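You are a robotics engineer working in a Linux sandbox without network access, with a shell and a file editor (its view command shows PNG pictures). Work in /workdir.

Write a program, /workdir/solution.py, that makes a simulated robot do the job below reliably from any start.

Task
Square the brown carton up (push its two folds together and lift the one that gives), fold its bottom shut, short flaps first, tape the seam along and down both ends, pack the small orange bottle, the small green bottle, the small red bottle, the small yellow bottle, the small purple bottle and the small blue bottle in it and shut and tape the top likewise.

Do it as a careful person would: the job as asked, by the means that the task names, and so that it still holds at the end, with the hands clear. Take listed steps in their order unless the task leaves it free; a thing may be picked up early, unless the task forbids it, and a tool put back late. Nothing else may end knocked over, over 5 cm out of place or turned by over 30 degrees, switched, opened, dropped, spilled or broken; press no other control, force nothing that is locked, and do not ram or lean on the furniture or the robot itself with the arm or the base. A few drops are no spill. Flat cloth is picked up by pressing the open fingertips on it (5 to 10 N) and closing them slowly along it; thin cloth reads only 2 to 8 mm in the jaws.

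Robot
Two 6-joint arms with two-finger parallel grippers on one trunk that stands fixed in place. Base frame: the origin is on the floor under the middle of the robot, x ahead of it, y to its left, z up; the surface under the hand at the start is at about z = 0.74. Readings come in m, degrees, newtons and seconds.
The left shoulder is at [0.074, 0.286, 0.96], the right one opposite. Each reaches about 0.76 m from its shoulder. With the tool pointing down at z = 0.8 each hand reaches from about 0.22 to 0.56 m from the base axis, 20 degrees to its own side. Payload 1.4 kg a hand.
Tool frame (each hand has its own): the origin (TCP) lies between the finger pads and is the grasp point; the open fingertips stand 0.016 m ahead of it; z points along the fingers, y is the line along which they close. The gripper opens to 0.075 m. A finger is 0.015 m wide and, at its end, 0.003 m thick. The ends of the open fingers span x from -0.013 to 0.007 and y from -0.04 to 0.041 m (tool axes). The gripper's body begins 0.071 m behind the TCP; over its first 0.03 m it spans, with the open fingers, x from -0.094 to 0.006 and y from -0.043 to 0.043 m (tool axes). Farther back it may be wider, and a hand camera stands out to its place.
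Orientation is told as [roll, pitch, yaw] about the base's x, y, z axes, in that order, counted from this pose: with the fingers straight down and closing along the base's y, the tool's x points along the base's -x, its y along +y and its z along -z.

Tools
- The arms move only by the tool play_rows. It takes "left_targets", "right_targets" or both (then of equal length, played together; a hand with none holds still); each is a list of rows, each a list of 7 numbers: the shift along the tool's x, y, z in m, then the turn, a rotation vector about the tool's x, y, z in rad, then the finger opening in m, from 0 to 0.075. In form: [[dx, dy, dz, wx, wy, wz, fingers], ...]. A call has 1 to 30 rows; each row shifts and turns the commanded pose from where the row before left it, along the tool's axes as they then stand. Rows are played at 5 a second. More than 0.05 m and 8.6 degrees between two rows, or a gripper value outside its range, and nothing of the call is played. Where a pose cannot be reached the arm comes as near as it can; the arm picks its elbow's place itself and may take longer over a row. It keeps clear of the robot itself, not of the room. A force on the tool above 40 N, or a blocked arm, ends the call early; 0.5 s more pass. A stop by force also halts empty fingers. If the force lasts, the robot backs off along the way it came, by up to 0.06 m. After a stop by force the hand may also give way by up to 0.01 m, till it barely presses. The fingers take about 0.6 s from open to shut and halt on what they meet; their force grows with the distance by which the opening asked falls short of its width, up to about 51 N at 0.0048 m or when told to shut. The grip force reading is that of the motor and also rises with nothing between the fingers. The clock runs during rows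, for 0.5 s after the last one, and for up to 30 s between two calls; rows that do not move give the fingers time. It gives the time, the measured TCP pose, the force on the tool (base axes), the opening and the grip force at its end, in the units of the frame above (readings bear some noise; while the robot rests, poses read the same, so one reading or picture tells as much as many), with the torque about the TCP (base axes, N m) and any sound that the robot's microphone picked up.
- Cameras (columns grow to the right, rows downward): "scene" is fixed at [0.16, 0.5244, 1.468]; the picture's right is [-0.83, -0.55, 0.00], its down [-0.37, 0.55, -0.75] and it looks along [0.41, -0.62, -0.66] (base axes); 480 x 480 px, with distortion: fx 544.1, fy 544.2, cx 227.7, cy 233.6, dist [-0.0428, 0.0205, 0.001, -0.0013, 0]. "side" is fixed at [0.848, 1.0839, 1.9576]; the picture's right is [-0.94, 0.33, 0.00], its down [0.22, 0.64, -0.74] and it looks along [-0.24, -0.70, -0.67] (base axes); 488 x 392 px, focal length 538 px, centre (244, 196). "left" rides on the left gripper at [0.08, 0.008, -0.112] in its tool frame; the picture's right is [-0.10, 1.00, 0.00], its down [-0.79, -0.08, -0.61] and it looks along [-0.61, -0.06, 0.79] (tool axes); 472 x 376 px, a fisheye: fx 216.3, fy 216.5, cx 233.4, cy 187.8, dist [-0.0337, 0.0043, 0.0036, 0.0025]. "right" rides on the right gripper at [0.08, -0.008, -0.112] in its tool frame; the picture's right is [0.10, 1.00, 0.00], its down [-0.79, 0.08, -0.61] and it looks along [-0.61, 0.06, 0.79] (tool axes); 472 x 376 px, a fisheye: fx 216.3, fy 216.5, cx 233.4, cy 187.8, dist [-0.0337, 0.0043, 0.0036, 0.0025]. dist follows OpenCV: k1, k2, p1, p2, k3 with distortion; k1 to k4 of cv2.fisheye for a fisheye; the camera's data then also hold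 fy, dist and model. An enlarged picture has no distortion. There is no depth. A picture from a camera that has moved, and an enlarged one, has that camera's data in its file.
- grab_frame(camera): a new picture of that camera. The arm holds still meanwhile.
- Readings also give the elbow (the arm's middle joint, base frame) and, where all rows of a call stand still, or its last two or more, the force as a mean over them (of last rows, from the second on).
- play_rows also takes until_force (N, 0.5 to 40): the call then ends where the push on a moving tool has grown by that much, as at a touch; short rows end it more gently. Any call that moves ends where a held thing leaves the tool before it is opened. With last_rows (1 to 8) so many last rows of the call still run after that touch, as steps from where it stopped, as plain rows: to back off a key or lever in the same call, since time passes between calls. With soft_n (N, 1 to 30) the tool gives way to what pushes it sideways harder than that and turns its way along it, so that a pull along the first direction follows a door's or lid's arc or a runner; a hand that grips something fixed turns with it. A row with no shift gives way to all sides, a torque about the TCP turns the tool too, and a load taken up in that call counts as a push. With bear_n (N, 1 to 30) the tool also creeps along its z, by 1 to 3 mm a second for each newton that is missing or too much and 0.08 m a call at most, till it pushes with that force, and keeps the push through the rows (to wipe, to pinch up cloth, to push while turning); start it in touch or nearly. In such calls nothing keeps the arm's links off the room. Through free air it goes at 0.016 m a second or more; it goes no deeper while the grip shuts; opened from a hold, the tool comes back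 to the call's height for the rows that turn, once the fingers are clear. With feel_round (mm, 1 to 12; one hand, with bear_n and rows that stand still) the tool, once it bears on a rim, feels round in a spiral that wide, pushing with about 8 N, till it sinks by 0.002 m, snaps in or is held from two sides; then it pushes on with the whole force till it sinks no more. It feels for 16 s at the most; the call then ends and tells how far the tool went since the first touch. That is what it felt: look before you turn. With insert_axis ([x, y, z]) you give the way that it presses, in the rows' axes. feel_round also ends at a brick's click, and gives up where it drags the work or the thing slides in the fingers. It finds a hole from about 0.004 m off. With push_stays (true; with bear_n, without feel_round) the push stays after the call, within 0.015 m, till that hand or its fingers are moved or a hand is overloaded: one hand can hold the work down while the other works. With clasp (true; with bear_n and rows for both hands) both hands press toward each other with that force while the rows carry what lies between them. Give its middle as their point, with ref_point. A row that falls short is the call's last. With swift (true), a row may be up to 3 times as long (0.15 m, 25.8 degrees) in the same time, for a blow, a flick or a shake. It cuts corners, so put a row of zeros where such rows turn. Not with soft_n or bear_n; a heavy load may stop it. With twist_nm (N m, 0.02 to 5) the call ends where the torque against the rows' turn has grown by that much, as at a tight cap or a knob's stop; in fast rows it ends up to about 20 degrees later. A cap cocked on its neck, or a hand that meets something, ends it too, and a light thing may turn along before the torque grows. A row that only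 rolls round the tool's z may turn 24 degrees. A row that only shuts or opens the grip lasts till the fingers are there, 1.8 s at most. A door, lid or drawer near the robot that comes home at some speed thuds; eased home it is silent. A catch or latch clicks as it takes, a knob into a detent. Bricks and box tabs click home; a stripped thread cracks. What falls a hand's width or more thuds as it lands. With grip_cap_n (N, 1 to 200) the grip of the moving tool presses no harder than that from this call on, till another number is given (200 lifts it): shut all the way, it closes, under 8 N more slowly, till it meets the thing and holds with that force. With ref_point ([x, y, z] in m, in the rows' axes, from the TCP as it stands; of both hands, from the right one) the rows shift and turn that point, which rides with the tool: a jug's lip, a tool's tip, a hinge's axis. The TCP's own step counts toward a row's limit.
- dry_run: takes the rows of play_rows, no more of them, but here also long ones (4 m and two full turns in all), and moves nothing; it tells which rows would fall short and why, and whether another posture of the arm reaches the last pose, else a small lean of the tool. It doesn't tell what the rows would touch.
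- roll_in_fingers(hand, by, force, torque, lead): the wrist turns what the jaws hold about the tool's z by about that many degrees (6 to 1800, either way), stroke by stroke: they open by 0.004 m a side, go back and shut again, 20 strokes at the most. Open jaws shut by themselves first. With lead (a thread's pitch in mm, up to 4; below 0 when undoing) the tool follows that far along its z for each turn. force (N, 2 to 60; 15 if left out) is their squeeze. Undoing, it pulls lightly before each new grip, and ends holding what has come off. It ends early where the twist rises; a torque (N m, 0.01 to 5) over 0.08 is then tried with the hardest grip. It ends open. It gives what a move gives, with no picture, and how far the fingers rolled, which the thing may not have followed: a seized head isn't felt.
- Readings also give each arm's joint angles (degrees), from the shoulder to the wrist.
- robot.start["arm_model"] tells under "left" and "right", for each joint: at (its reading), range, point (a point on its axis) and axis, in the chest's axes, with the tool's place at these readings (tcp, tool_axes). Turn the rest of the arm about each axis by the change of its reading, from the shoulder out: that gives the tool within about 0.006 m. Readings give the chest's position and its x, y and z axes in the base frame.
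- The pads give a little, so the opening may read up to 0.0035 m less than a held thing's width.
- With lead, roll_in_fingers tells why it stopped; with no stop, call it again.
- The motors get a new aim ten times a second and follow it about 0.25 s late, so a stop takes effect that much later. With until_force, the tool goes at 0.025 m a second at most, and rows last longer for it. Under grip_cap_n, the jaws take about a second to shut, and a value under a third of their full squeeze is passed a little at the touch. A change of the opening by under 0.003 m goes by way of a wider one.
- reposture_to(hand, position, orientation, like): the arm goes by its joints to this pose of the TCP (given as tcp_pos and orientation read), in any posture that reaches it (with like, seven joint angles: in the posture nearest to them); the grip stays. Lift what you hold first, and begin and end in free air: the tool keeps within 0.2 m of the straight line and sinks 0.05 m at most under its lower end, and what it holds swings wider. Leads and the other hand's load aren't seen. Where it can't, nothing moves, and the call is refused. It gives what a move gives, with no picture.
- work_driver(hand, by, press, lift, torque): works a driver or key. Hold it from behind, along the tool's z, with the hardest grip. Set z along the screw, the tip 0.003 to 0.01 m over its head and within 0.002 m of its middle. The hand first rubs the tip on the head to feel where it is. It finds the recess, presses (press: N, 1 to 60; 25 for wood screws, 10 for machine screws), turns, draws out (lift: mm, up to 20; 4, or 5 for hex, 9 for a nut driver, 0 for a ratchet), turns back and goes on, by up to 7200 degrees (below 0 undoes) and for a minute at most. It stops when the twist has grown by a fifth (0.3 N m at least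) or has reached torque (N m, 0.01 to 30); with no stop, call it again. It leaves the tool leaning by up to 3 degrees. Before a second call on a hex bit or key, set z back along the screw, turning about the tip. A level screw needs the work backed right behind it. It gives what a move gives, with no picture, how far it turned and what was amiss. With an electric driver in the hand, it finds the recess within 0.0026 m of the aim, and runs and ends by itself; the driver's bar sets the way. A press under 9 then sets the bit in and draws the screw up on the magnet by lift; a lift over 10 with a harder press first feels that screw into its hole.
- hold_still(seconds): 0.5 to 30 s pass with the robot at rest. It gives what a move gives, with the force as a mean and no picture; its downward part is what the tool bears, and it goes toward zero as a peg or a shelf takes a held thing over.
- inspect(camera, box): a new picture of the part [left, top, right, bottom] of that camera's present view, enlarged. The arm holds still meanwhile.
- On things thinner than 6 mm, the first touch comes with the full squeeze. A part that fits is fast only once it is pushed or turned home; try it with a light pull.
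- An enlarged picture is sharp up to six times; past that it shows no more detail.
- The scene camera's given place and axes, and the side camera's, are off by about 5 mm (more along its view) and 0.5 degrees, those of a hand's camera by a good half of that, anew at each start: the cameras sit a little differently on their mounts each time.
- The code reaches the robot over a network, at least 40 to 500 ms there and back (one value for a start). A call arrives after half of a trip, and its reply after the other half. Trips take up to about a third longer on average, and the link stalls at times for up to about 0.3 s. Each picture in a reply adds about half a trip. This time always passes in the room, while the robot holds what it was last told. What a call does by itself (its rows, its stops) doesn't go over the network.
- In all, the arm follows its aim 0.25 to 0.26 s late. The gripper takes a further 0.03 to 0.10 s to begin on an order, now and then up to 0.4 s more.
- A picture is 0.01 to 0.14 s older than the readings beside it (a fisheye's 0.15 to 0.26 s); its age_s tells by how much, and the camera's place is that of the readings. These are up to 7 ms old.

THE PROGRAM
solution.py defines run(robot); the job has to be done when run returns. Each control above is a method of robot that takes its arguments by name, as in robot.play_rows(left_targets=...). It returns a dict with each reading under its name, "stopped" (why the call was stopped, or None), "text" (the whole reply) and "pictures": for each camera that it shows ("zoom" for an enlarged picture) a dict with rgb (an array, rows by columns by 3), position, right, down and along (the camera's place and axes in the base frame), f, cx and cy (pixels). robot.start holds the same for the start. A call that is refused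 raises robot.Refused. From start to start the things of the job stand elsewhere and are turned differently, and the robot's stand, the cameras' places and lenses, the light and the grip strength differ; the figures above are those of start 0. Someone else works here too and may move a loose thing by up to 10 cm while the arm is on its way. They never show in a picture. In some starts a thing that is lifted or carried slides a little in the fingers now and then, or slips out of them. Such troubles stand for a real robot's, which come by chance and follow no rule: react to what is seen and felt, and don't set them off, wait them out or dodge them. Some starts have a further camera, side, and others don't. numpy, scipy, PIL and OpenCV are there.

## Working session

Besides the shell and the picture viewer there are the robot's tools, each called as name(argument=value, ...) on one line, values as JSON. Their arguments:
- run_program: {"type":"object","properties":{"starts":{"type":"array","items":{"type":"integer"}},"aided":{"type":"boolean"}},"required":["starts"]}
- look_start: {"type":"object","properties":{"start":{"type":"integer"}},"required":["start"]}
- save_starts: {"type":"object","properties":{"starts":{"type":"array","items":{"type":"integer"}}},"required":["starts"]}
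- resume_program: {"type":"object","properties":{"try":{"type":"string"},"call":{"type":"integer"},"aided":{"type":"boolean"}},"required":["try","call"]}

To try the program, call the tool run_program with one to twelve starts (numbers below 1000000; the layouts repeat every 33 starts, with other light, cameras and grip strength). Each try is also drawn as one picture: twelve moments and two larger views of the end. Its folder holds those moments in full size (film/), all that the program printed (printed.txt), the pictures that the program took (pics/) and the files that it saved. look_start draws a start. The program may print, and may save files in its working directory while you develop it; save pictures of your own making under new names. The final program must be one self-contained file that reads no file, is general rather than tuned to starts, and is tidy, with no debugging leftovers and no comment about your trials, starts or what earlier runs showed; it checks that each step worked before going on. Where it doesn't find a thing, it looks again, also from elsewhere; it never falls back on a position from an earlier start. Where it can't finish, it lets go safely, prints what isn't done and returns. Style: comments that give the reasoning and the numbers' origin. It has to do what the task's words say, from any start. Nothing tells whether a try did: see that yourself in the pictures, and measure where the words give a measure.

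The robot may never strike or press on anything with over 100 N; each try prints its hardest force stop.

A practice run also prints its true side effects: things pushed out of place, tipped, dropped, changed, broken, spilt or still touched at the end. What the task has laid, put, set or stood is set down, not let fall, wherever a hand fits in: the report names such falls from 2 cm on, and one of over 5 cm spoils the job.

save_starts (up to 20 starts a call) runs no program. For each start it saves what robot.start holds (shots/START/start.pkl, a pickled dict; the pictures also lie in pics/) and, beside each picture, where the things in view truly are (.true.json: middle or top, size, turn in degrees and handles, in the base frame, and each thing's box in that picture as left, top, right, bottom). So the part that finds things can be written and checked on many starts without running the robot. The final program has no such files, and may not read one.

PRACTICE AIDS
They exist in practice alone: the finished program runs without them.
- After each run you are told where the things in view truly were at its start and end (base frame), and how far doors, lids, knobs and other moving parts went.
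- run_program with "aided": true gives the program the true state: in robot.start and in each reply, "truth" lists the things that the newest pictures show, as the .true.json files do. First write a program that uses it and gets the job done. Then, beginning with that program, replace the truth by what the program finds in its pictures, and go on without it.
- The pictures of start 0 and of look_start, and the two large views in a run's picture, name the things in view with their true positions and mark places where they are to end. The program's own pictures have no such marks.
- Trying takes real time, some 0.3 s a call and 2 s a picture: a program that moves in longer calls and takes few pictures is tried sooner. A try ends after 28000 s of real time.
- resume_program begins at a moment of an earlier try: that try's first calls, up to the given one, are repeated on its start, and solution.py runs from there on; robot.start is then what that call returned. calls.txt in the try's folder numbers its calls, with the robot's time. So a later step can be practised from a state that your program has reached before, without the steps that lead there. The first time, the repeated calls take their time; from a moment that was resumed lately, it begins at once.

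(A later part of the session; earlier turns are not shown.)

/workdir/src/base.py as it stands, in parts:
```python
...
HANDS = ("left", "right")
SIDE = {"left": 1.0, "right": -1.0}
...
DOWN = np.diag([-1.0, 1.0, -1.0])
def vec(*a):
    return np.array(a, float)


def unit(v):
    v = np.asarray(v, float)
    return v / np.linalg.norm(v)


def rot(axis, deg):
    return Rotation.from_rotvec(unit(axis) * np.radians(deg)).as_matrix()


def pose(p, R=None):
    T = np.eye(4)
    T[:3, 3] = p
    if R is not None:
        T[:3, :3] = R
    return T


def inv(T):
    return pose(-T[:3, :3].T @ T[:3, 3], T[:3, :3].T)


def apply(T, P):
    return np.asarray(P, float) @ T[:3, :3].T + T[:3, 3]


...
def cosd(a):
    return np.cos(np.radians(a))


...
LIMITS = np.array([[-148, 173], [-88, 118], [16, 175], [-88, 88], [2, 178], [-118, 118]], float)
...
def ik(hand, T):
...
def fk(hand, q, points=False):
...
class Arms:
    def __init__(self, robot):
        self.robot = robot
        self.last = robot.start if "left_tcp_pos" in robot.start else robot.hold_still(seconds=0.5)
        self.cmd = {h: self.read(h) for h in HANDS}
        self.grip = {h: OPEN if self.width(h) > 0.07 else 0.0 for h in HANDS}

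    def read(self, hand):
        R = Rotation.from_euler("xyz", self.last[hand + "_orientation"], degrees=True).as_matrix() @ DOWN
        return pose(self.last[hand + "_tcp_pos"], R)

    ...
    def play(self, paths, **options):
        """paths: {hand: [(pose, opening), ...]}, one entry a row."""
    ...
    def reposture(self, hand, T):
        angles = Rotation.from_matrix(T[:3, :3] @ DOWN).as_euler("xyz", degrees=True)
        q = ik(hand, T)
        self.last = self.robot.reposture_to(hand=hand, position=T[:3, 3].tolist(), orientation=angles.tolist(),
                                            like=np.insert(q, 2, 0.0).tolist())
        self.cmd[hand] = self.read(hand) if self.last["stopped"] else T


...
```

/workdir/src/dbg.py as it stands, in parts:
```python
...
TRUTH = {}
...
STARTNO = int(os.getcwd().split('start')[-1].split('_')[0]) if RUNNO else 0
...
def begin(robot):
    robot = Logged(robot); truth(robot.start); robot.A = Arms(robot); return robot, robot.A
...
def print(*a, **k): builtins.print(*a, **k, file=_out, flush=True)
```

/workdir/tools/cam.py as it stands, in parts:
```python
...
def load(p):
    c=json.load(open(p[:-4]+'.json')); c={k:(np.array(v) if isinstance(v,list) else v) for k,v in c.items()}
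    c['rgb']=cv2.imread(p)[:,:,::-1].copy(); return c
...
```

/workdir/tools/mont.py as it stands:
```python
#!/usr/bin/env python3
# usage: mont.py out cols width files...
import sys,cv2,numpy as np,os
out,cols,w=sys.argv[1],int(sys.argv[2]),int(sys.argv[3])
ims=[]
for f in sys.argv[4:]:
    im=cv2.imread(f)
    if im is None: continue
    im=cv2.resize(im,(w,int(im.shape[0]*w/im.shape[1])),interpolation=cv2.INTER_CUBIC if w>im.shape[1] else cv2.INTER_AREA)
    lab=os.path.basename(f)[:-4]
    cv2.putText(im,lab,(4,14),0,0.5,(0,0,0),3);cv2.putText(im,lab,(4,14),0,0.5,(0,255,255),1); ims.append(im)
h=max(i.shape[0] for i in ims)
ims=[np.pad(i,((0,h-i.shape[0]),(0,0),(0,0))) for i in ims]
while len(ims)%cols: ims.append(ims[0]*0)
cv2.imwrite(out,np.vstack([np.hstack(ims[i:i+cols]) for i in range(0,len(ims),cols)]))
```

run_program(starts=[5,38], aided=true)

```text
start 5: the program ran to its end; ended at 56 s after 42 calls; force stops 0; side effects: none; picture: runs/009_start5/film.png
truly, at the start (base frame, m): brown carton middle [0.481, 0.116, 0.742], turned -89.0 degrees; small orange bottle middle [0.412, -0.312, 0.793], turned -34.0 degrees; brown carton inside top [0.425, 0.115, 0.798], turned -89.0 degrees; small green bottle middle [0.491, -0.244, 0.793], turned -158.0 degrees; small red bottle middle [0.644, -0.321, 0.793], turned 69.0 degrees; small yellow bottle middle [0.715, -0.163, 0.793], turned 74.0 degrees; small purple bottle middle [0.632, -0.158, 0.793], turned 142.0 degrees; small blue bottle middle [0.678, 0.016, 0.793], turned -94.0 degrees; brown carton front bottom flap middle [0.39, 0.114, 0.742], turned to 0.0 degrees (shut 90.0, open 0.0); brown carton back bottom flap middle [0.393, 0.004, 0.749], turned to 0.0 degrees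 (shut 90.0, open 0.0); brown carton left bottom flap middle [0.394, 0.139, 0.748], turned to 0.0 degrees (shut 90.0, open 0.0); brown carton left wall middle [0.481, 0.141, 0.748], turned to 2.0 degrees (shut 90.0, open 0.0); brown carton back wall middle [0.483, 0.006, 0.749], turned to 178.0 degrees (shut 90.0, open 0.0); brown carton left top flap middle [0.568, 0.142, 0.748], turned to 0.0 degrees (shut 90.0, open 0.0); brown carton front top flap middle [0.572, 0.117, 0.742], turned to 0.0 degrees (shut 90.0, open 0.0); brown carton back top flap middle [0.574, 0.008, 0.749], turned to 0.0 degrees (shut 90.0, open 0.0)
truly, at the end (base frame, m): brown carton middle [0.48, 0.099, 0.742], turned -85.0 degrees; small orange bottle middle [0.412, -0.312, 0.793], turned -34.0 degrees; brown carton inside top [0.424, 0.095, 0.798], turned -85.0 degrees; small green bottle middle [0.491, -0.244, 0.793], turned -158.0 degrees; small red bottle middle [0.644, -0.321, 0.793], turned 69.0 degrees; small yellow bottle middle [0.715, -0.163, 0.793], turned 74.0 degrees; small purple bottle middle [0.632, -0.158, 0.793], turned 142.0 degrees; small blue bottle middle [0.678, 0.016, 0.793], turned -94.0 degrees; brown carton right wall middle [0.491, -0.035, 0.744], turned to 2.0 degrees (shut 90.0, open 0.0); brown carton back wall middle [0.489, -0.01, 0.749], turned to 178.0 degrees (shut 90.0, open 0.0); brown carton left wall middle [0.478, 0.125, 0.748], turned to 2.0 degrees (shut 90.0, open 0.0); brown carton right bottom flap middle [0.404, -0.042, 0.744], turned to -0.0 degrees (shut 90.0, open 0.0); brown carton back bottom flap middle [0.398, -0.017, 0.749], turned to 0.0 degrees (shut 90.0, open 0.0); brown carton left bottom flap middle [0.391, 0.118, 0.748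], turned to 0.0 degrees (shut 90.0, open 0.0); brown carton front bottom flap middle [0.39, 0.092, 0.742], turned to 0.0 degrees (shut 90.0, open 0.0); brown carton left top flap middle [0.565, 0.131, 0.748], turned to 0.0 degrees (shut 90.0, open 0.0)
truly, parts that move: brown carton front bottom flap turns from 90 (shut) to 0 (open) degrees: 0 at the start, 0 to 0 on the way, 0 at the end; brown carton back bottom flap turns from 90 (shut) to 0 (open) degrees: 0 at the start, 0 to 0 on the way, 0 at the end; brown carton left bottom flap turns from 90 (shut) to 0 (open) degrees: 0 at the start, 0 to 0 on the way, 0 at the end; brown carton left wall turns from 90 (shut) to 0 (open) degrees: 2 at the start, 2 to 2 on the way, 2 at the end; brown carton back wall turns from 90 (shut) to 0 (open) degrees: 178 at the start, 178 to 178 on the way, 178 at the end; brown carton left top flap turns from 90 (shut) to 0 (open) degrees: 0 at the start, 0 to 0 on the way, 0 at the end; brown carton front top flap turns from 90 (shut) to 0 (open) degrees: 0 at the start, 0 to 0 on the way, 0 at the end; brown carton back top flap turns from 90 (shut) to 0 (open) degrees: 0 at the start, 0 to 0 on the way, 0 at the end

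start 38: the program ran to its end; ended at 21 s after 19 calls; force stops 0; side effects: none; picture: runs/009_start38/film.png
truly, at the start (base frame, m): brown carton middle [0.481, 0.116, 0.742], turned -89.0 degrees; small orange bottle middle [0.412, -0.312, 0.793], turned -34.0 degrees; brown carton inside top [0.425, 0.115, 0.798], turned -89.0 degrees; small green bottle middle [0.491, -0.244, 0.793], turned -158.0 degrees; small red bottle middle [0.644, -0.321, 0.793], turned 69.0 degrees; small yellow bottle middle [0.715, -0.163, 0.793], turned 74.0 degrees; small purple bottle middle [0.632, -0.158, 0.793], turned 142.0 degrees; small blue bottle middle [0.678, 0.016, 0.793], turned -94.0 degrees; brown carton back bottom flap middle [0.393, 0.004, 0.749], turned to 0.0 degrees (shut 90.0, open 0.0); brown carton front bottom flap middle [0.39, 0.114, 0.742], turned to 0.0 degrees (shut 90.0, open 0.0); brown carton left bottom flap middle [0.394, 0.139, 0.748], turned to 0.0 degrees (shut 90.0, open 0.0); brown carton back wall middle [0.483, 0.006, 0.749], turned to 178.0 degrees (shut 90.0, open 0.0); brown carton left wall middle [0.481, 0.141, 0.748], turned to 2.0 degrees (shut 90.0, open 0.0); brown carton right wall middle [0.484, -0.02, 0.744], turned to 2.0 degrees (shut 90.0, open 0.0); brown carton back top flap middle [0.574, 0.008, 0.749], turned to 0.0 degrees (shut 90.0, open 0.0); brown carton left top flap middle [0.568, 0.142, 0.748], turned to 0.0 degrees (shut 90.0, open 0.0)
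truly, at the end (base frame, m): brown carton middle [0.482, 0.124, 0.742], turned -89.0 degrees; small orange bottle middle [0.412, -0.312, 0.793], turned -34.0 degrees; brown carton inside top [0.425, 0.123, 0.798], turned -89.0 degrees; small green bottle middle [0.491, -0.244, 0.793], turned -158.0 degrees; small red bottle middle [0.644, -0.321, 0.793], turned 69.0 degrees; small yellow bottle middle [0.715, -0.163, 0.793], turned 74.0 degrees; small purple bottle middle [0.632, -0.158, 0.793], turned 142.0 degrees; small blue bottle middle [0.678, 0.016, 0.793], turned -94.0 degrees; brown carton left wall middle [0.481, 0.149, 0.748], turned to 2.0 degrees (shut 90.0, open 0.0); brown carton left bottom flap middle [0.395, 0.147, 0.748], turned to 0.0 degrees (shut 90.0, open 0.0); brown carton back wall middle [0.484, 0.014, 0.749], turned to 178.0 degrees (shut 90.0, open 0.0); brown carton front bottom flap middle [0.391, 0.122, 0.742], turned to 0.0 degrees (shut 90.0, open 0.0); brown carton back bottom flap middle [0.394, 0.012, 0.749], turned to 0.0 degrees (shut 90.0, open 0.0); brown carton left top flap middle [0.568, 0.151, 0.748], turned to 0.0 degrees (shut 90.0, open 0.0); brown carton front top flap middle [0.573, 0.126, 0.742], turned to 0.0 degrees (shut 90.0, open 0.0); brown carton back top flap middle [0.575, 0.016, 0.749], turned to 0.0 degrees (shut 90.0, open 0.0)
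truly, parts that move: brown carton back bottom flap turns from 90 (shut) to 0 (open) degrees: 0 at the start, 0 to 0 on the way, 0 at the end; brown carton front bottom flap turns from 90 (shut) to 0 (open) degrees: 0 at the start, 0 to 0 on the way, 0 at the end; brown carton left bottom flap turns from 90 (shut) to 0 (open) degrees: 0 at the start, 0 to 0 on the way, 0 at the end; brown carton back wall turns from 90 (shut) to 0 (open) degrees: 178 at the start, 178 to 178 on the way, 178 at the end; brown carton left wall turns from 90 (shut) to 0 (open) degrees: 2 at the start, 2 to 2 on the way, 2 at the end; brown carton right wall turns from 90 (shut) to 0 (open) degrees: 2 at the start, 2 to 2 on the way, 2 at the end; brown carton back top flap turns from 90 (shut) to 0 (open) degrees: 0 at the start, 0 to 0 on the way, 0 at the end; brown carton left top flap turns from 90 (shut) to 0 (open) degrees: 0 at the start, 0 to 0 on the way, 0 at the end
```

```bash
cd /workdir; for d in $(tools/last 2); do cat ${d}out.txt | grep -v "^ t"; done; tools/mont.py v/a.png 3 440 $(for d in $(tools/last 2); do ls ${d}pics/*zoom.png; done)
```

```text
variant 0
{'left': np.float64(-2.142750419842354e-05), 'right': np.float64(0.00496758851981105)}
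h 3.3 t=10 | l e(11 37 -15; 8 -2 2) F(0.5 10.6 -0.3) w0.0 | r e(7 -46 -42; -10 0 -5) F(-0.2 -10.1 -0.4) w0.0 | C [0.482, 0.115, 0.744] y-88 t1 lw2
   22 t=12 | l e(23 69 -34; 16 -4 4) F(0.8 18.7 1.8) w0.0 | r e(22 -77 -64; -17 -0 -9) F(-0.8 -20.1 -0.6) w0.0 | C [0.482, 0.115, 0.744] y-88 t1 lw2
h 11.1 t=18 | l e(4 3 -1; 1 -1 -0) F(0.9 1.1 0.4) w0.0 | r e(-6 -8 -22; -2 2 -1) F(0.7 -0.9 -1.1) w0.0 | C [0.48, 0.104, 0.742] y-86 t0 lw2
   22 t=20 | l e(4 3 -1; 1 -1 -0) F(-0.8 0.7 -0.2) w0.0 | r e(-6 -7 -20; -3 2 -0) F(-0.7 0.4 0.2) w0.0 | C [0.48, 0.104, 0.742] y-86 t0 lw2
h 16.5 t=27 | l e(3 4 -1; 1 -1 -0) F(1.0 0.5 0.7) w0.0 | r e(-4 -8 -23; -2 1 -0) F(-0.2 -0.5 -1.0) w0.0 | C [0.48, 0.102, 0.742] y-86 t0 lw2
   22 t=28 | l e(4 3 -1; 1 -1 0) F(0.5 0.3 0.1) w0.0 | r e(-6 -9 -23; -2 3 -1) F(-0.4 -0.4 -0.1) w0.0 | C [0.48, 0.102, 0.742] y-86 t0 lw2
h 16.2 t=35 | l e(2 4 -1; 1 -1 0) F(0.3 0.0 -0.4) w0.0 | r e(-6 -7 -24; -2 2 -1) F(-0.3 -0.3 -1.0) w0.0 | C [0.48, 0.101, 0.742] y-86 t0 lw2
   22 t=37 | l e(4 3 -2; 1 -1 0) F(-0.6 0.3 0.4) w0.0 | r e(-7 -8 -24; -3 3 -1) F(0.0 -0.2 -0.2) w0.0 | C [0.48, 0.101, 0.742] y-86 t0 lw2
h 14.8 t=44 | l e(2 4 -1; 1 -0 0) F(0.0 0.0 -0.6) w0.0 | r e(-6 -7 -21; -2 2 -1) F(-0.4 0.6 0.3) w0.0 | C [0.48, 0.101, 0.742] y-86 t0 lw2
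   22 t=45 | l e(3 2 -2; 1 -1 0) F(-0.2 -0.5 0.9) w0.0 | r e(-7 -9 -23; -3 3 -1) F(-0.4 0.5 -1.4) w0.0 | C [0.48, 0.101, 0.742] y-86 t0 lw2
h 14.8 t=52 | l e(2 4 -1; 1 -1 0) F(-1.3 -0.7 -0.2) w0.0 | r e(-4 -7 -21; -2 1 -1) F(1.0 0.3 -0.4) w0.0 | C [0.48, 0.099, 0.742] y-85 t0 lw2
   22 t=54 | l e(4 3 -2; 1 -1 0) F(0.7 0.0 0.5) w0.0 | r e(-8 -7 -21; -2 3 -1) F(0.7 -0.2 -0.6) w0.0 | C [0.48, 0.099, 0.742] y-85 t0 lw2
variant 1
{'left': np.float64(0.002578795415303148), 'right': np.float64(0.005791013388897315)}
lifted t=11 | l e(-3 2 0; 1 0 -0) F(0.8 0.1 0.2) w0.0 | r e(-11 -9 -23; -3 3 -0) F(0.4 -0.1 -1.0) w0.0 | C [0.482, 0.124, 0.742] y-89 t0 lw2
30 22 t=12 | l e(3 0 8; 2 -1 0) F(0.3 -0.2 1.6) w0.0 | r e(-9 -10 -22; -2 2 -0) F(0.0 -1.2 -1.2) w0.0 | C [0.482, 0.124, 0.742] y-89 t0 lw2
30 12 t=13 | l e(3 -1 9; 1 -1 0) F(-0.8 -0.9 0.9) w0.0 | r e(1 4 5; 3 -1 1) F(-1.7 -0.8 0.1) w0.0 | C [0.482, 0.124, 0.742] y-89 t0 lw2
22 12 t=14 | l e(-4 -1 2; -2 1 -1) F(-0.3 0.6 0.2) w0.0 | r e(-2 0 2; 1 -0 1) F(-1.9 -0.4 0.8) w0.0 | C [0.482, 0.124, 0.742] y-89 t0 lw2
40 12 t=15 | l e(3 3 1; 3 -0 1) F(0.2 0.6 0.2) w0.0 | r e(-2 0 2; 1 -0 1) F(-1.2 -0.4 0.4) w0.0 | C [0.482, 0.124, 0.742] y-89 t0 lw2
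40 22 t=16 | l e(3 -0 5; 1 -1 0) F(0.0 -0.8 0.2) w0.0 | r e(-2 -4 -14; -2 2 -1) F(2.1 0.5 -0.2) w0.0 | C [0.482, 0.124, 0.742] y-89 t0 lw2
40 35 t=17 | l e(3 -0 5; 1 -1 0) F(-0.5 -0.3 0.5) w0.0 | r e(-3 -4 -17; -4 2 -1) F(3.1 0.5 -0.1) w0.0 | C [0.482, 0.124, 0.742] y-89 t0 lw2
30 35 t=18 | l e(-6 -1 -9; -1 2 -1) F(0.0 0.1 -0.1) w0.0 | r e(-2 -1 -13; -2 2 -1) F(1.7 0.1 -0.5) w0.0 | C [0.482, 0.124, 0.742] y-89 t0 lw2
22 35 t=19 | l e(-10 -1 -9; -2 2 -1) F(0.5 -1.0 0.2) w0.0 | r e(-2 -1 -13; -2 2 -1) F(2.2 0.5 -1.0) w0.0 | C [0.482, 0.124, 0.742] y-89 t0 lw2
14 35 t=20 | l e(-10 -0 -13; -2 2 -1) F(0.1 -0.2 -0.4) w0.0 | r e(-2 -1 -13; -2 2 -1) F(1.9 0.7 -0.9) w0.0 | C [0.482, 0.124, 0.742] y-89 t0 lw2
14 12 t=21 | l e(-9 2 -14; -0 2 -1) F(0.4 -0.7 -0.8) w0.0 | r e(0 6 8; 4 -1 2) F(-2.2 0.6 -1.3) w0.0 | C [0.482, 0.124, 0.742] y-89 t0 lw2
```

View /workdir/v/a.png

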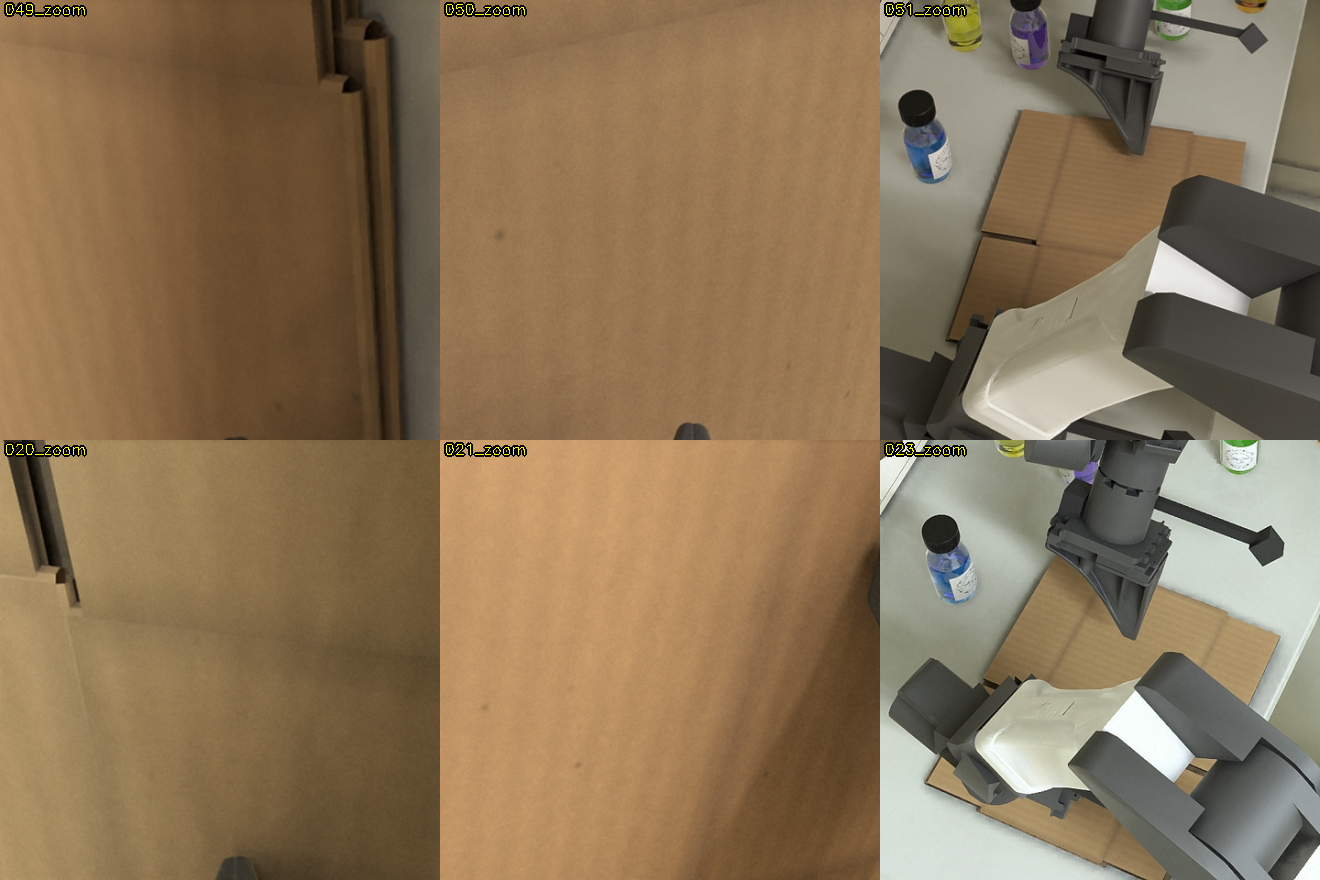

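```bash
cd /workdir
cat > src/e4.py <<'E'

def run(robot):
    robot, A = begin(robot)
    rng = np.random.default_rng(STARTNO)
    c = TRUTH['brown carton']
    mid = apply(pose(vec(*c['centre']), rot(Z, c['yaw'])), vec(0.055, 0, 0))
    def safe(h, q):
        T, P = fk(h, q, True)
        pts = np.vstack([apply(T, [[0, 0, 0.016], [0.09, 0, -0.11], [-0.09, 0, -0.07]]), P[2:]])
        return (q > LIMITS[:, 0] + 6).all() and (q < LIMITS[:, 1] - 4).all() and (pts[:, 2] > np.where(pts[:, 1] > 0.1, 0.85, 0.90)).all() and (SIDE[h] * pts[:, 1] > 0.09).all() and (pts[:, 0] < 0.66).all() and (pts[:, 0] > 0.2).all()
    def sees(h, q):
        T = fk(h, q); d = unit(apply(inv(T), mid) - vec(0.08, 0, -0.112))
        return d @ unit([-0.25, 0, 0.97]) > cosd(28) and np.linalg.norm(T[:3, 3] - mid) < 0.33
    Q = {}
    for h in HANDS:
        T = pose(vec(0.35, 0.25 * SIDE[h], 1.0), rot(Y, -20) @ DOWN); A.reposture(h, T); Q[h] = ik(h, T)
    for i in range(72):
        N = {}
        for h in HANDS:
            for k in range(200000):
                if i % 3 == 0:
                    q = rng.uniform([-15, -20, 30, -40, 15, -100], [45, 70, 140, 84, 120, 100])
                    if not (sees(h, q) and safe(h, q)): continue
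                else:
                    q = Q[h] + rng.uniform(-1, 1, 6) * (3 if i % 3 == 1 else 7)
                if all(safe(h, Q[h] + s * (q - Q[h])) for s in np.linspace(0.1, 1, 10)): break
            N[h] = q
        n = int(max(2, max(np.abs(N[h] - Q[h]).sum() for h in HANDS) / 8 + 1))
        A.play({h: [(fk(h, Q[h] + (N[h] - Q[h]) * (k + 1) / n), 0.0) for k in range(n)] for h in HANDS})
        Q = N
        if i % 3 == 0:
            for h in HANDS: robot.grab_frame(camera=h)
            A.last = robot.hold_still(seconds=0.5)
E
tools/mk base.py dbg.py e4.py
```

```text
(no output)
```

run_program(starts=[10,8], aided=true)

```text
start 10: the program ran to its end; ended at 245 s after 152 calls; force stops 0; side effects: none; picture: runs/010_start10/film.png
truly, at the start (base frame, m): brown carton middle [0.536, 0.027, 0.742], turned -130.0 degrees; small orange bottle middle [0.378, -0.214, 0.793], turned 158.0 degrees; brown carton inside top [0.492, 0.063, 0.798], turned -130.0 degrees; small green bottle middle [0.381, -0.367, 0.793], turned 158.0 degrees; small red bottle middle [0.292, -0.386, 0.793], turned 53.0 degrees; small yellow bottle middle [0.564, -0.264, 0.793], turned 179.0 degrees; small purple bottle middle [0.453, -0.334, 0.793], turned -114.0 degrees; small blue bottle middle [0.578, -0.334, 0.793], turned -149.0 degrees; brown carton back bottom flap middle [0.396, 0.0, 0.749], turned to 0.0 degrees (shut 90.0, open 0.0); brown carton right wall middle [0.45, -0.078, 0.744], turned to 2.0 degrees (shut 90.0, open 0.0); brown carton back wall middle [0.466, -0.058, 0.749], turned to 178.0 degrees (shut 90.0, open 0.0); brown carton front bottom flap middle [0.466, 0.084, 0.742], turned to 0.0 degrees (shut 90.0, open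 0.0); brown carton left bottom flap middle [0.485, 0.101, 0.748], turned to 0.0 degrees (shut 90.0, open 0.0); brown carton left wall middle [0.552, 0.046, 0.748], turned to 2.0 degrees (shut 90.0, open 0.0); brown carton back top flap middle [0.536, -0.116, 0.749], turned to 0.0 degrees (shut 90.0, open 0.0); blue tape gun middle [0.479, 0.251, 0.769], turned 4.0 degrees
truly, at the end (base frame, m): brown carton middle [0.536, 0.027, 0.742], turned -130.0 degrees; small orange bottle middle [0.378, -0.214, 0.793], turned 158.0 degrees; brown carton inside top [0.492, 0.063, 0.798], turned -130.0 degrees; small green bottle middle [0.381, -0.367, 0.793], turned 158.0 degrees; small red bottle middle [0.292, -0.386, 0.793], turned 53.0 degrees; small yellow bottle middle [0.564, -0.264, 0.793], turned 179.0 degrees; small purple bottle middle [0.453, -0.334, 0.793], turned -114.0 degrees; small blue bottle middle [0.578, -0.334, 0.793], turned -149.0 degrees; blue tape gun middle [0.479, 0.251, 0.769], turned 4.0 degrees; brown carton left bottom flap middle [0.485, 0.101, 0.748], turned to 0.0 degrees (shut 90.0, open 0.0); brown carton left wall middle [0.552, 0.046, 0.748], turned to 2.0 degrees (shut 90.0, open 0.0); brown carton front bottom flap middle [0.466, 0.084, 0.742], turned to 0.0 degrees (shut 90.0, open 0.0); brown carton right wall middle [0.45, -0.078, 0.744], turned to 2.0 degrees (shut 90.0, open 0.0); brown carton back wall middle [0.466, -0.058, 0.749], turned to 178.0 degrees (shut 90.0, open 0.0); brown carton right bottom flap middle [0.383, -0.022, 0.744], turned to -0.0 degrees (shut 90.0, open 0.0); brown carton back bottom flap middle [0.396, 0.0, 0.749], turned to 0.0 degrees (shut 90.0, open 0.0)
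truly, parts that move: brown carton back bottom flap turns from 90 (shut) to 0 (open) degrees: 0 at the start, 0 to 0 on the way, 0 at the end; brown carton right wall turns from 90 (shut) to 0 (open) degrees: 2 at the start, 2 to 2 on the way, 2 at the end; brown carton back wall turns from 90 (shut) to 0 (open) degrees: 178 at the start, 178 to 178 on the way, 178 at the end; brown carton front bottom flap turns from 90 (shut) to 0 (open) degrees: 0 at the start, 0 to 0 on the way, 0 at the end; brown carton left bottom flap turns from 90 (shut) to 0 (open) degrees: 0 at the start, 0 to 0 on the way, 0 at the end; brown carton left wall turns from 90 (shut) to 0 (open) degrees: 2 at the start, 2 to 2 on the way, 2 at the end; brown carton back top flap turns from 90 (shut) to 0 (open) degrees: 0 at the start, 0 to 0 on the way, 0 at the end; brown carton right top flap turns from 90 (shut) to 0 (open) degrees: -0 at the start, -0 to -0 on the way, -0 at the end

start 8: the program ran to its end; ended at 254 s after 152 calls; force stops 0; side effects: none; picture: runs/010_start8/film.png
truly, at the start (base frame, m): brown carton middle [0.412, 0.066, 0.742], turned -88.0 degrees; small orange bottle middle [0.579, -0.192, 0.793], turned -51.0 degrees; brown carton inside top [0.355, 0.064, 0.798], turned -88.0 degrees; small green bottle middle [0.497, -0.247, 0.793], turned -20.0 degrees; small red bottle middle [0.389, -0.208, 0.793], turned -51.0 degrees; small yellow bottle middle [0.411, -0.328, 0.793], turned 84.0 degrees; small purple bottle middle [0.468, -0.171, 0.793], turned -22.0 degrees; small blue bottle middle [0.293, -0.358, 0.793], turned -86.0 degrees; brown carton left bottom flap middle [0.324, 0.088, 0.748], turned to 0.0 degrees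 (shut 90.0, open 0.0); brown carton front bottom flap middle [0.321, 0.063, 0.742], turned to 0.0 degrees (shut 90.0, open 0.0); brown carton back bottom flap middle [0.324, -0.047, 0.749], turned to 0.0 degrees (shut 90.0, open 0.0); brown carton left wall middle [0.411, 0.091, 0.748], turned to 2.0 degrees (shut 90.0, open 0.0); brown carton back wall middle [0.415, -0.044, 0.749], turned to 178.0 degrees (shut 90.0, open 0.0); brown carton left top flap middle [0.498, 0.093, 0.748], turned to 0.0 degrees (shut 90.0, open 0.0); brown carton front top flap middle [0.502, 0.068, 0.742], turned to 0.0 degrees (shut 90.0, open 0.0); brown carton back top flap middle [0.506, -0.042, 0.749], turned to 0.0 degrees (shut 90.0, open 0.0)
truly, at the end (base frame, m): brown carton middle [0.412, 0.066, 0.742], turned -88.0 degrees; small orange bottle middle [0.579, -0.192, 0.793], turned -51.0 degrees; brown carton inside top [0.355, 0.064, 0.798], turned -88.0 degrees; small green bottle middle [0.497, -0.247, 0.793], turned -20.0 degrees; small red bottle middle [0.389, -0.208, 0.793], turned -51.0 degrees; small yellow bottle middle [0.411, -0.328, 0.793], turned 84.0 degrees; small purple bottle middle [0.468, -0.171, 0.793], turned -22.0 degrees; small blue bottle middle [0.293, -0.358, 0.793], turned -86.0 degrees; brown carton left wall middle [0.411, 0.091, 0.748], turned to 2.0 degrees (shut 90.0, open 0.0); brown carton left top flap middle [0.498, 0.093, 0.748], turned to 0.0 degrees (shut 90.0, open 0.0); brown carton right wall middle [0.415, -0.07, 0.744], turned to 2.0 degrees (shut 90.0, open 0.0); brown carton left bottom flap middle [0.324, 0.088, 0.748], turned to 0.0 degrees (shut 90.0, open 0.0); brown carton back wall middle [0.415, -0.044, 0.749], turned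 to 178.0 degrees (shut 90.0, open 0.0); brown carton right bottom flap middle [0.329, -0.072, 0.744], turned to -0.0 degrees (shut 90.0, open 0.0); brown carton front top flap middle [0.502, 0.068, 0.742], turned to 0.0 degrees (shut 90.0, open 0.0); brown carton back bottom flap middle [0.324, -0.047, 0.749], turned to 0.0 degrees (shut 90.0, open 0.0)
truly, parts that move: brown carton left bottom flap turns from 90 (shut) to 0 (open) degrees: 0 at the start, 0 to 0 on the way, 0 at the end; brown carton front bottom flap turns from 90 (shut) to 0 (open) degrees: 0 at the start, 0 to 0 on the way, 0 at the end; brown carton back bottom flap turns from 90 (shut) to 0 (open) degrees: 0 at the start, 0 to 0 on the way, 0 at the end; brown carton left wall turns from 90 (shut) to 0 (open) degrees: 2 at the start, 2 to 2 on the way, 2 at the end; brown carton back wall turns from 90 (shut) to 0 (open) degrees: 178 at the start, 178 to 178 on the way, 178 at the end; brown carton left top flap turns from 90 (shut) to 0 (open) degrees: 0 at the start, 0 to 0 on the way, 0 at the end; brown carton front top flap turns from 90 (shut) to 0 (open) degrees: 0 at the start, 0 to 0 on the way, 0 at the end; brown carton back top flap turns from 90 (shut) to 0 (open) degrees: 0 at the start, 0 to 0 on the way, 0 at the end
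```

```bash
cd /workdir; for d in $(tools/last 2); do cat ${d}out.txt | head; done; cat > tools/an.py <<'E'
import sys,pickle,glob,json,os
sys.path.insert(0,'/workdir/src'); sys.path.insert(0,'/workdir/tools')
from base import *
from cam import load
np.set_printoptions(precision=3,suppress=True,linewidth=200)
def log(d):
    f=open(d+'/log.pkl','rb'); L=[]
    while True:
        try: L.append(pickle.load(f))
        except EOFError: return L
def rd(r,h): return pose(r[h+'_tcp_pos'],Rotation.from_euler('xyz',r[h+'_orientation'],degrees=True).as_matrix()@DOWN)
def jq(r,h): return np.delete(r[h+'_joint angles'],2)
def scatter(sets,out,cols=3,w=480,h=300):
    ims=[]
    for title,series in sets:
        im=np.full((h,w,3),255,np.uint8); xs=np.concatenate([s[0] for s in series]); ys=np.concatenate([s[1] for s in series])
        x0,x1,y0,y1=xs.min(),xs.max(),ys.min(),ys.max()
        f=lambda x,y:(int(10+(x-x0)/(x1-x0+1e-12)*(w-20)),int(h-10-(y-y0)/(y1-y0+1e-12)*(h-35)))
        cv2.line(im,f(x0,0),f(x1,0),(200,200,200)); cv2.line(im,f(0,y0),f(0,y1),(200,200,200))
        for s,c in zip(series,[(0,0,255),(255,0,0),(0,150,0),(0,0,0),(0,150,255),(200,0,200)]*9):
            for x,y in zip(*s): cv2.circle(im,f(x,y),2,c,-1)
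        cv2.putText(im,'%s x[%.3g,%.3g] y[%.3g,%.3g]'%(title,x0,x1,y0,y1),(5,15),0,0.5,(0,0,0),1); cv2.rectangle(im,(0,0),(w-1,h-1),0); ims.append(im)
    while len(ims)%cols: ims.append(ims[0]*0)
    cv2.imwrite(out,np.vstack([np.hstack(ims[i:i+cols]) for i in range(0,len(ims),cols)]))
E
cat > /tmp/a.py <<'E'
from an import *
D=[]
for d in sorted(glob.glob('/workdir/runs/010_*')):
    L=[l for l in log(d) if l['name']!='grab_frame']
    print('wall',L[-1]['wall']-L[0]['wall'],L[-1]['reply']['time_s'])
    for h in HANDS:
        R=[];H=[]
        for a,b in zip(L[2:],L[3:]):
            qc=ik(h,b['cmd'][h]); q0=jq(a['reply'],h); q1=jq(b['reply'],h)
            (R if b['name']=='play_rows' else H).append((qc,q0,q1,ik(h,a['cmd'][h])))
        D.append(np.array(R)); H=np.array(H); print('creep',np.abs(H[:,2]-H[:,1]).mean(0))
pickle.dump(D,open('/tmp/D.pkl','wb'))
scatter([('j%d'%(j+1),[(np.clip(R[:,0,j]-R[:,1,j],-9,9),R[:,0,j]-R[:,2,j]) for R in D]) for j in range(6)],'/workdir/v/a.png')
E
PYTHONPATH=tools python3 /tmp/a.py; tools/mont.py v/b.png 4 360 $(ls runs/010_start10/pics/*{left,right}.png | sort | sed -n 3,10p)
```

```text
Traceback (most recent call last):
  File "/tmp/a.py", line 1, in <module>
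    from an import *
  File "/workdir/tools/an.py", line 3, in <module>
    from base import *
  File "/workdir/src/base.py", line 2, in <module>
    import cv2
ModuleNotFoundError: No module named 'cv2'
```

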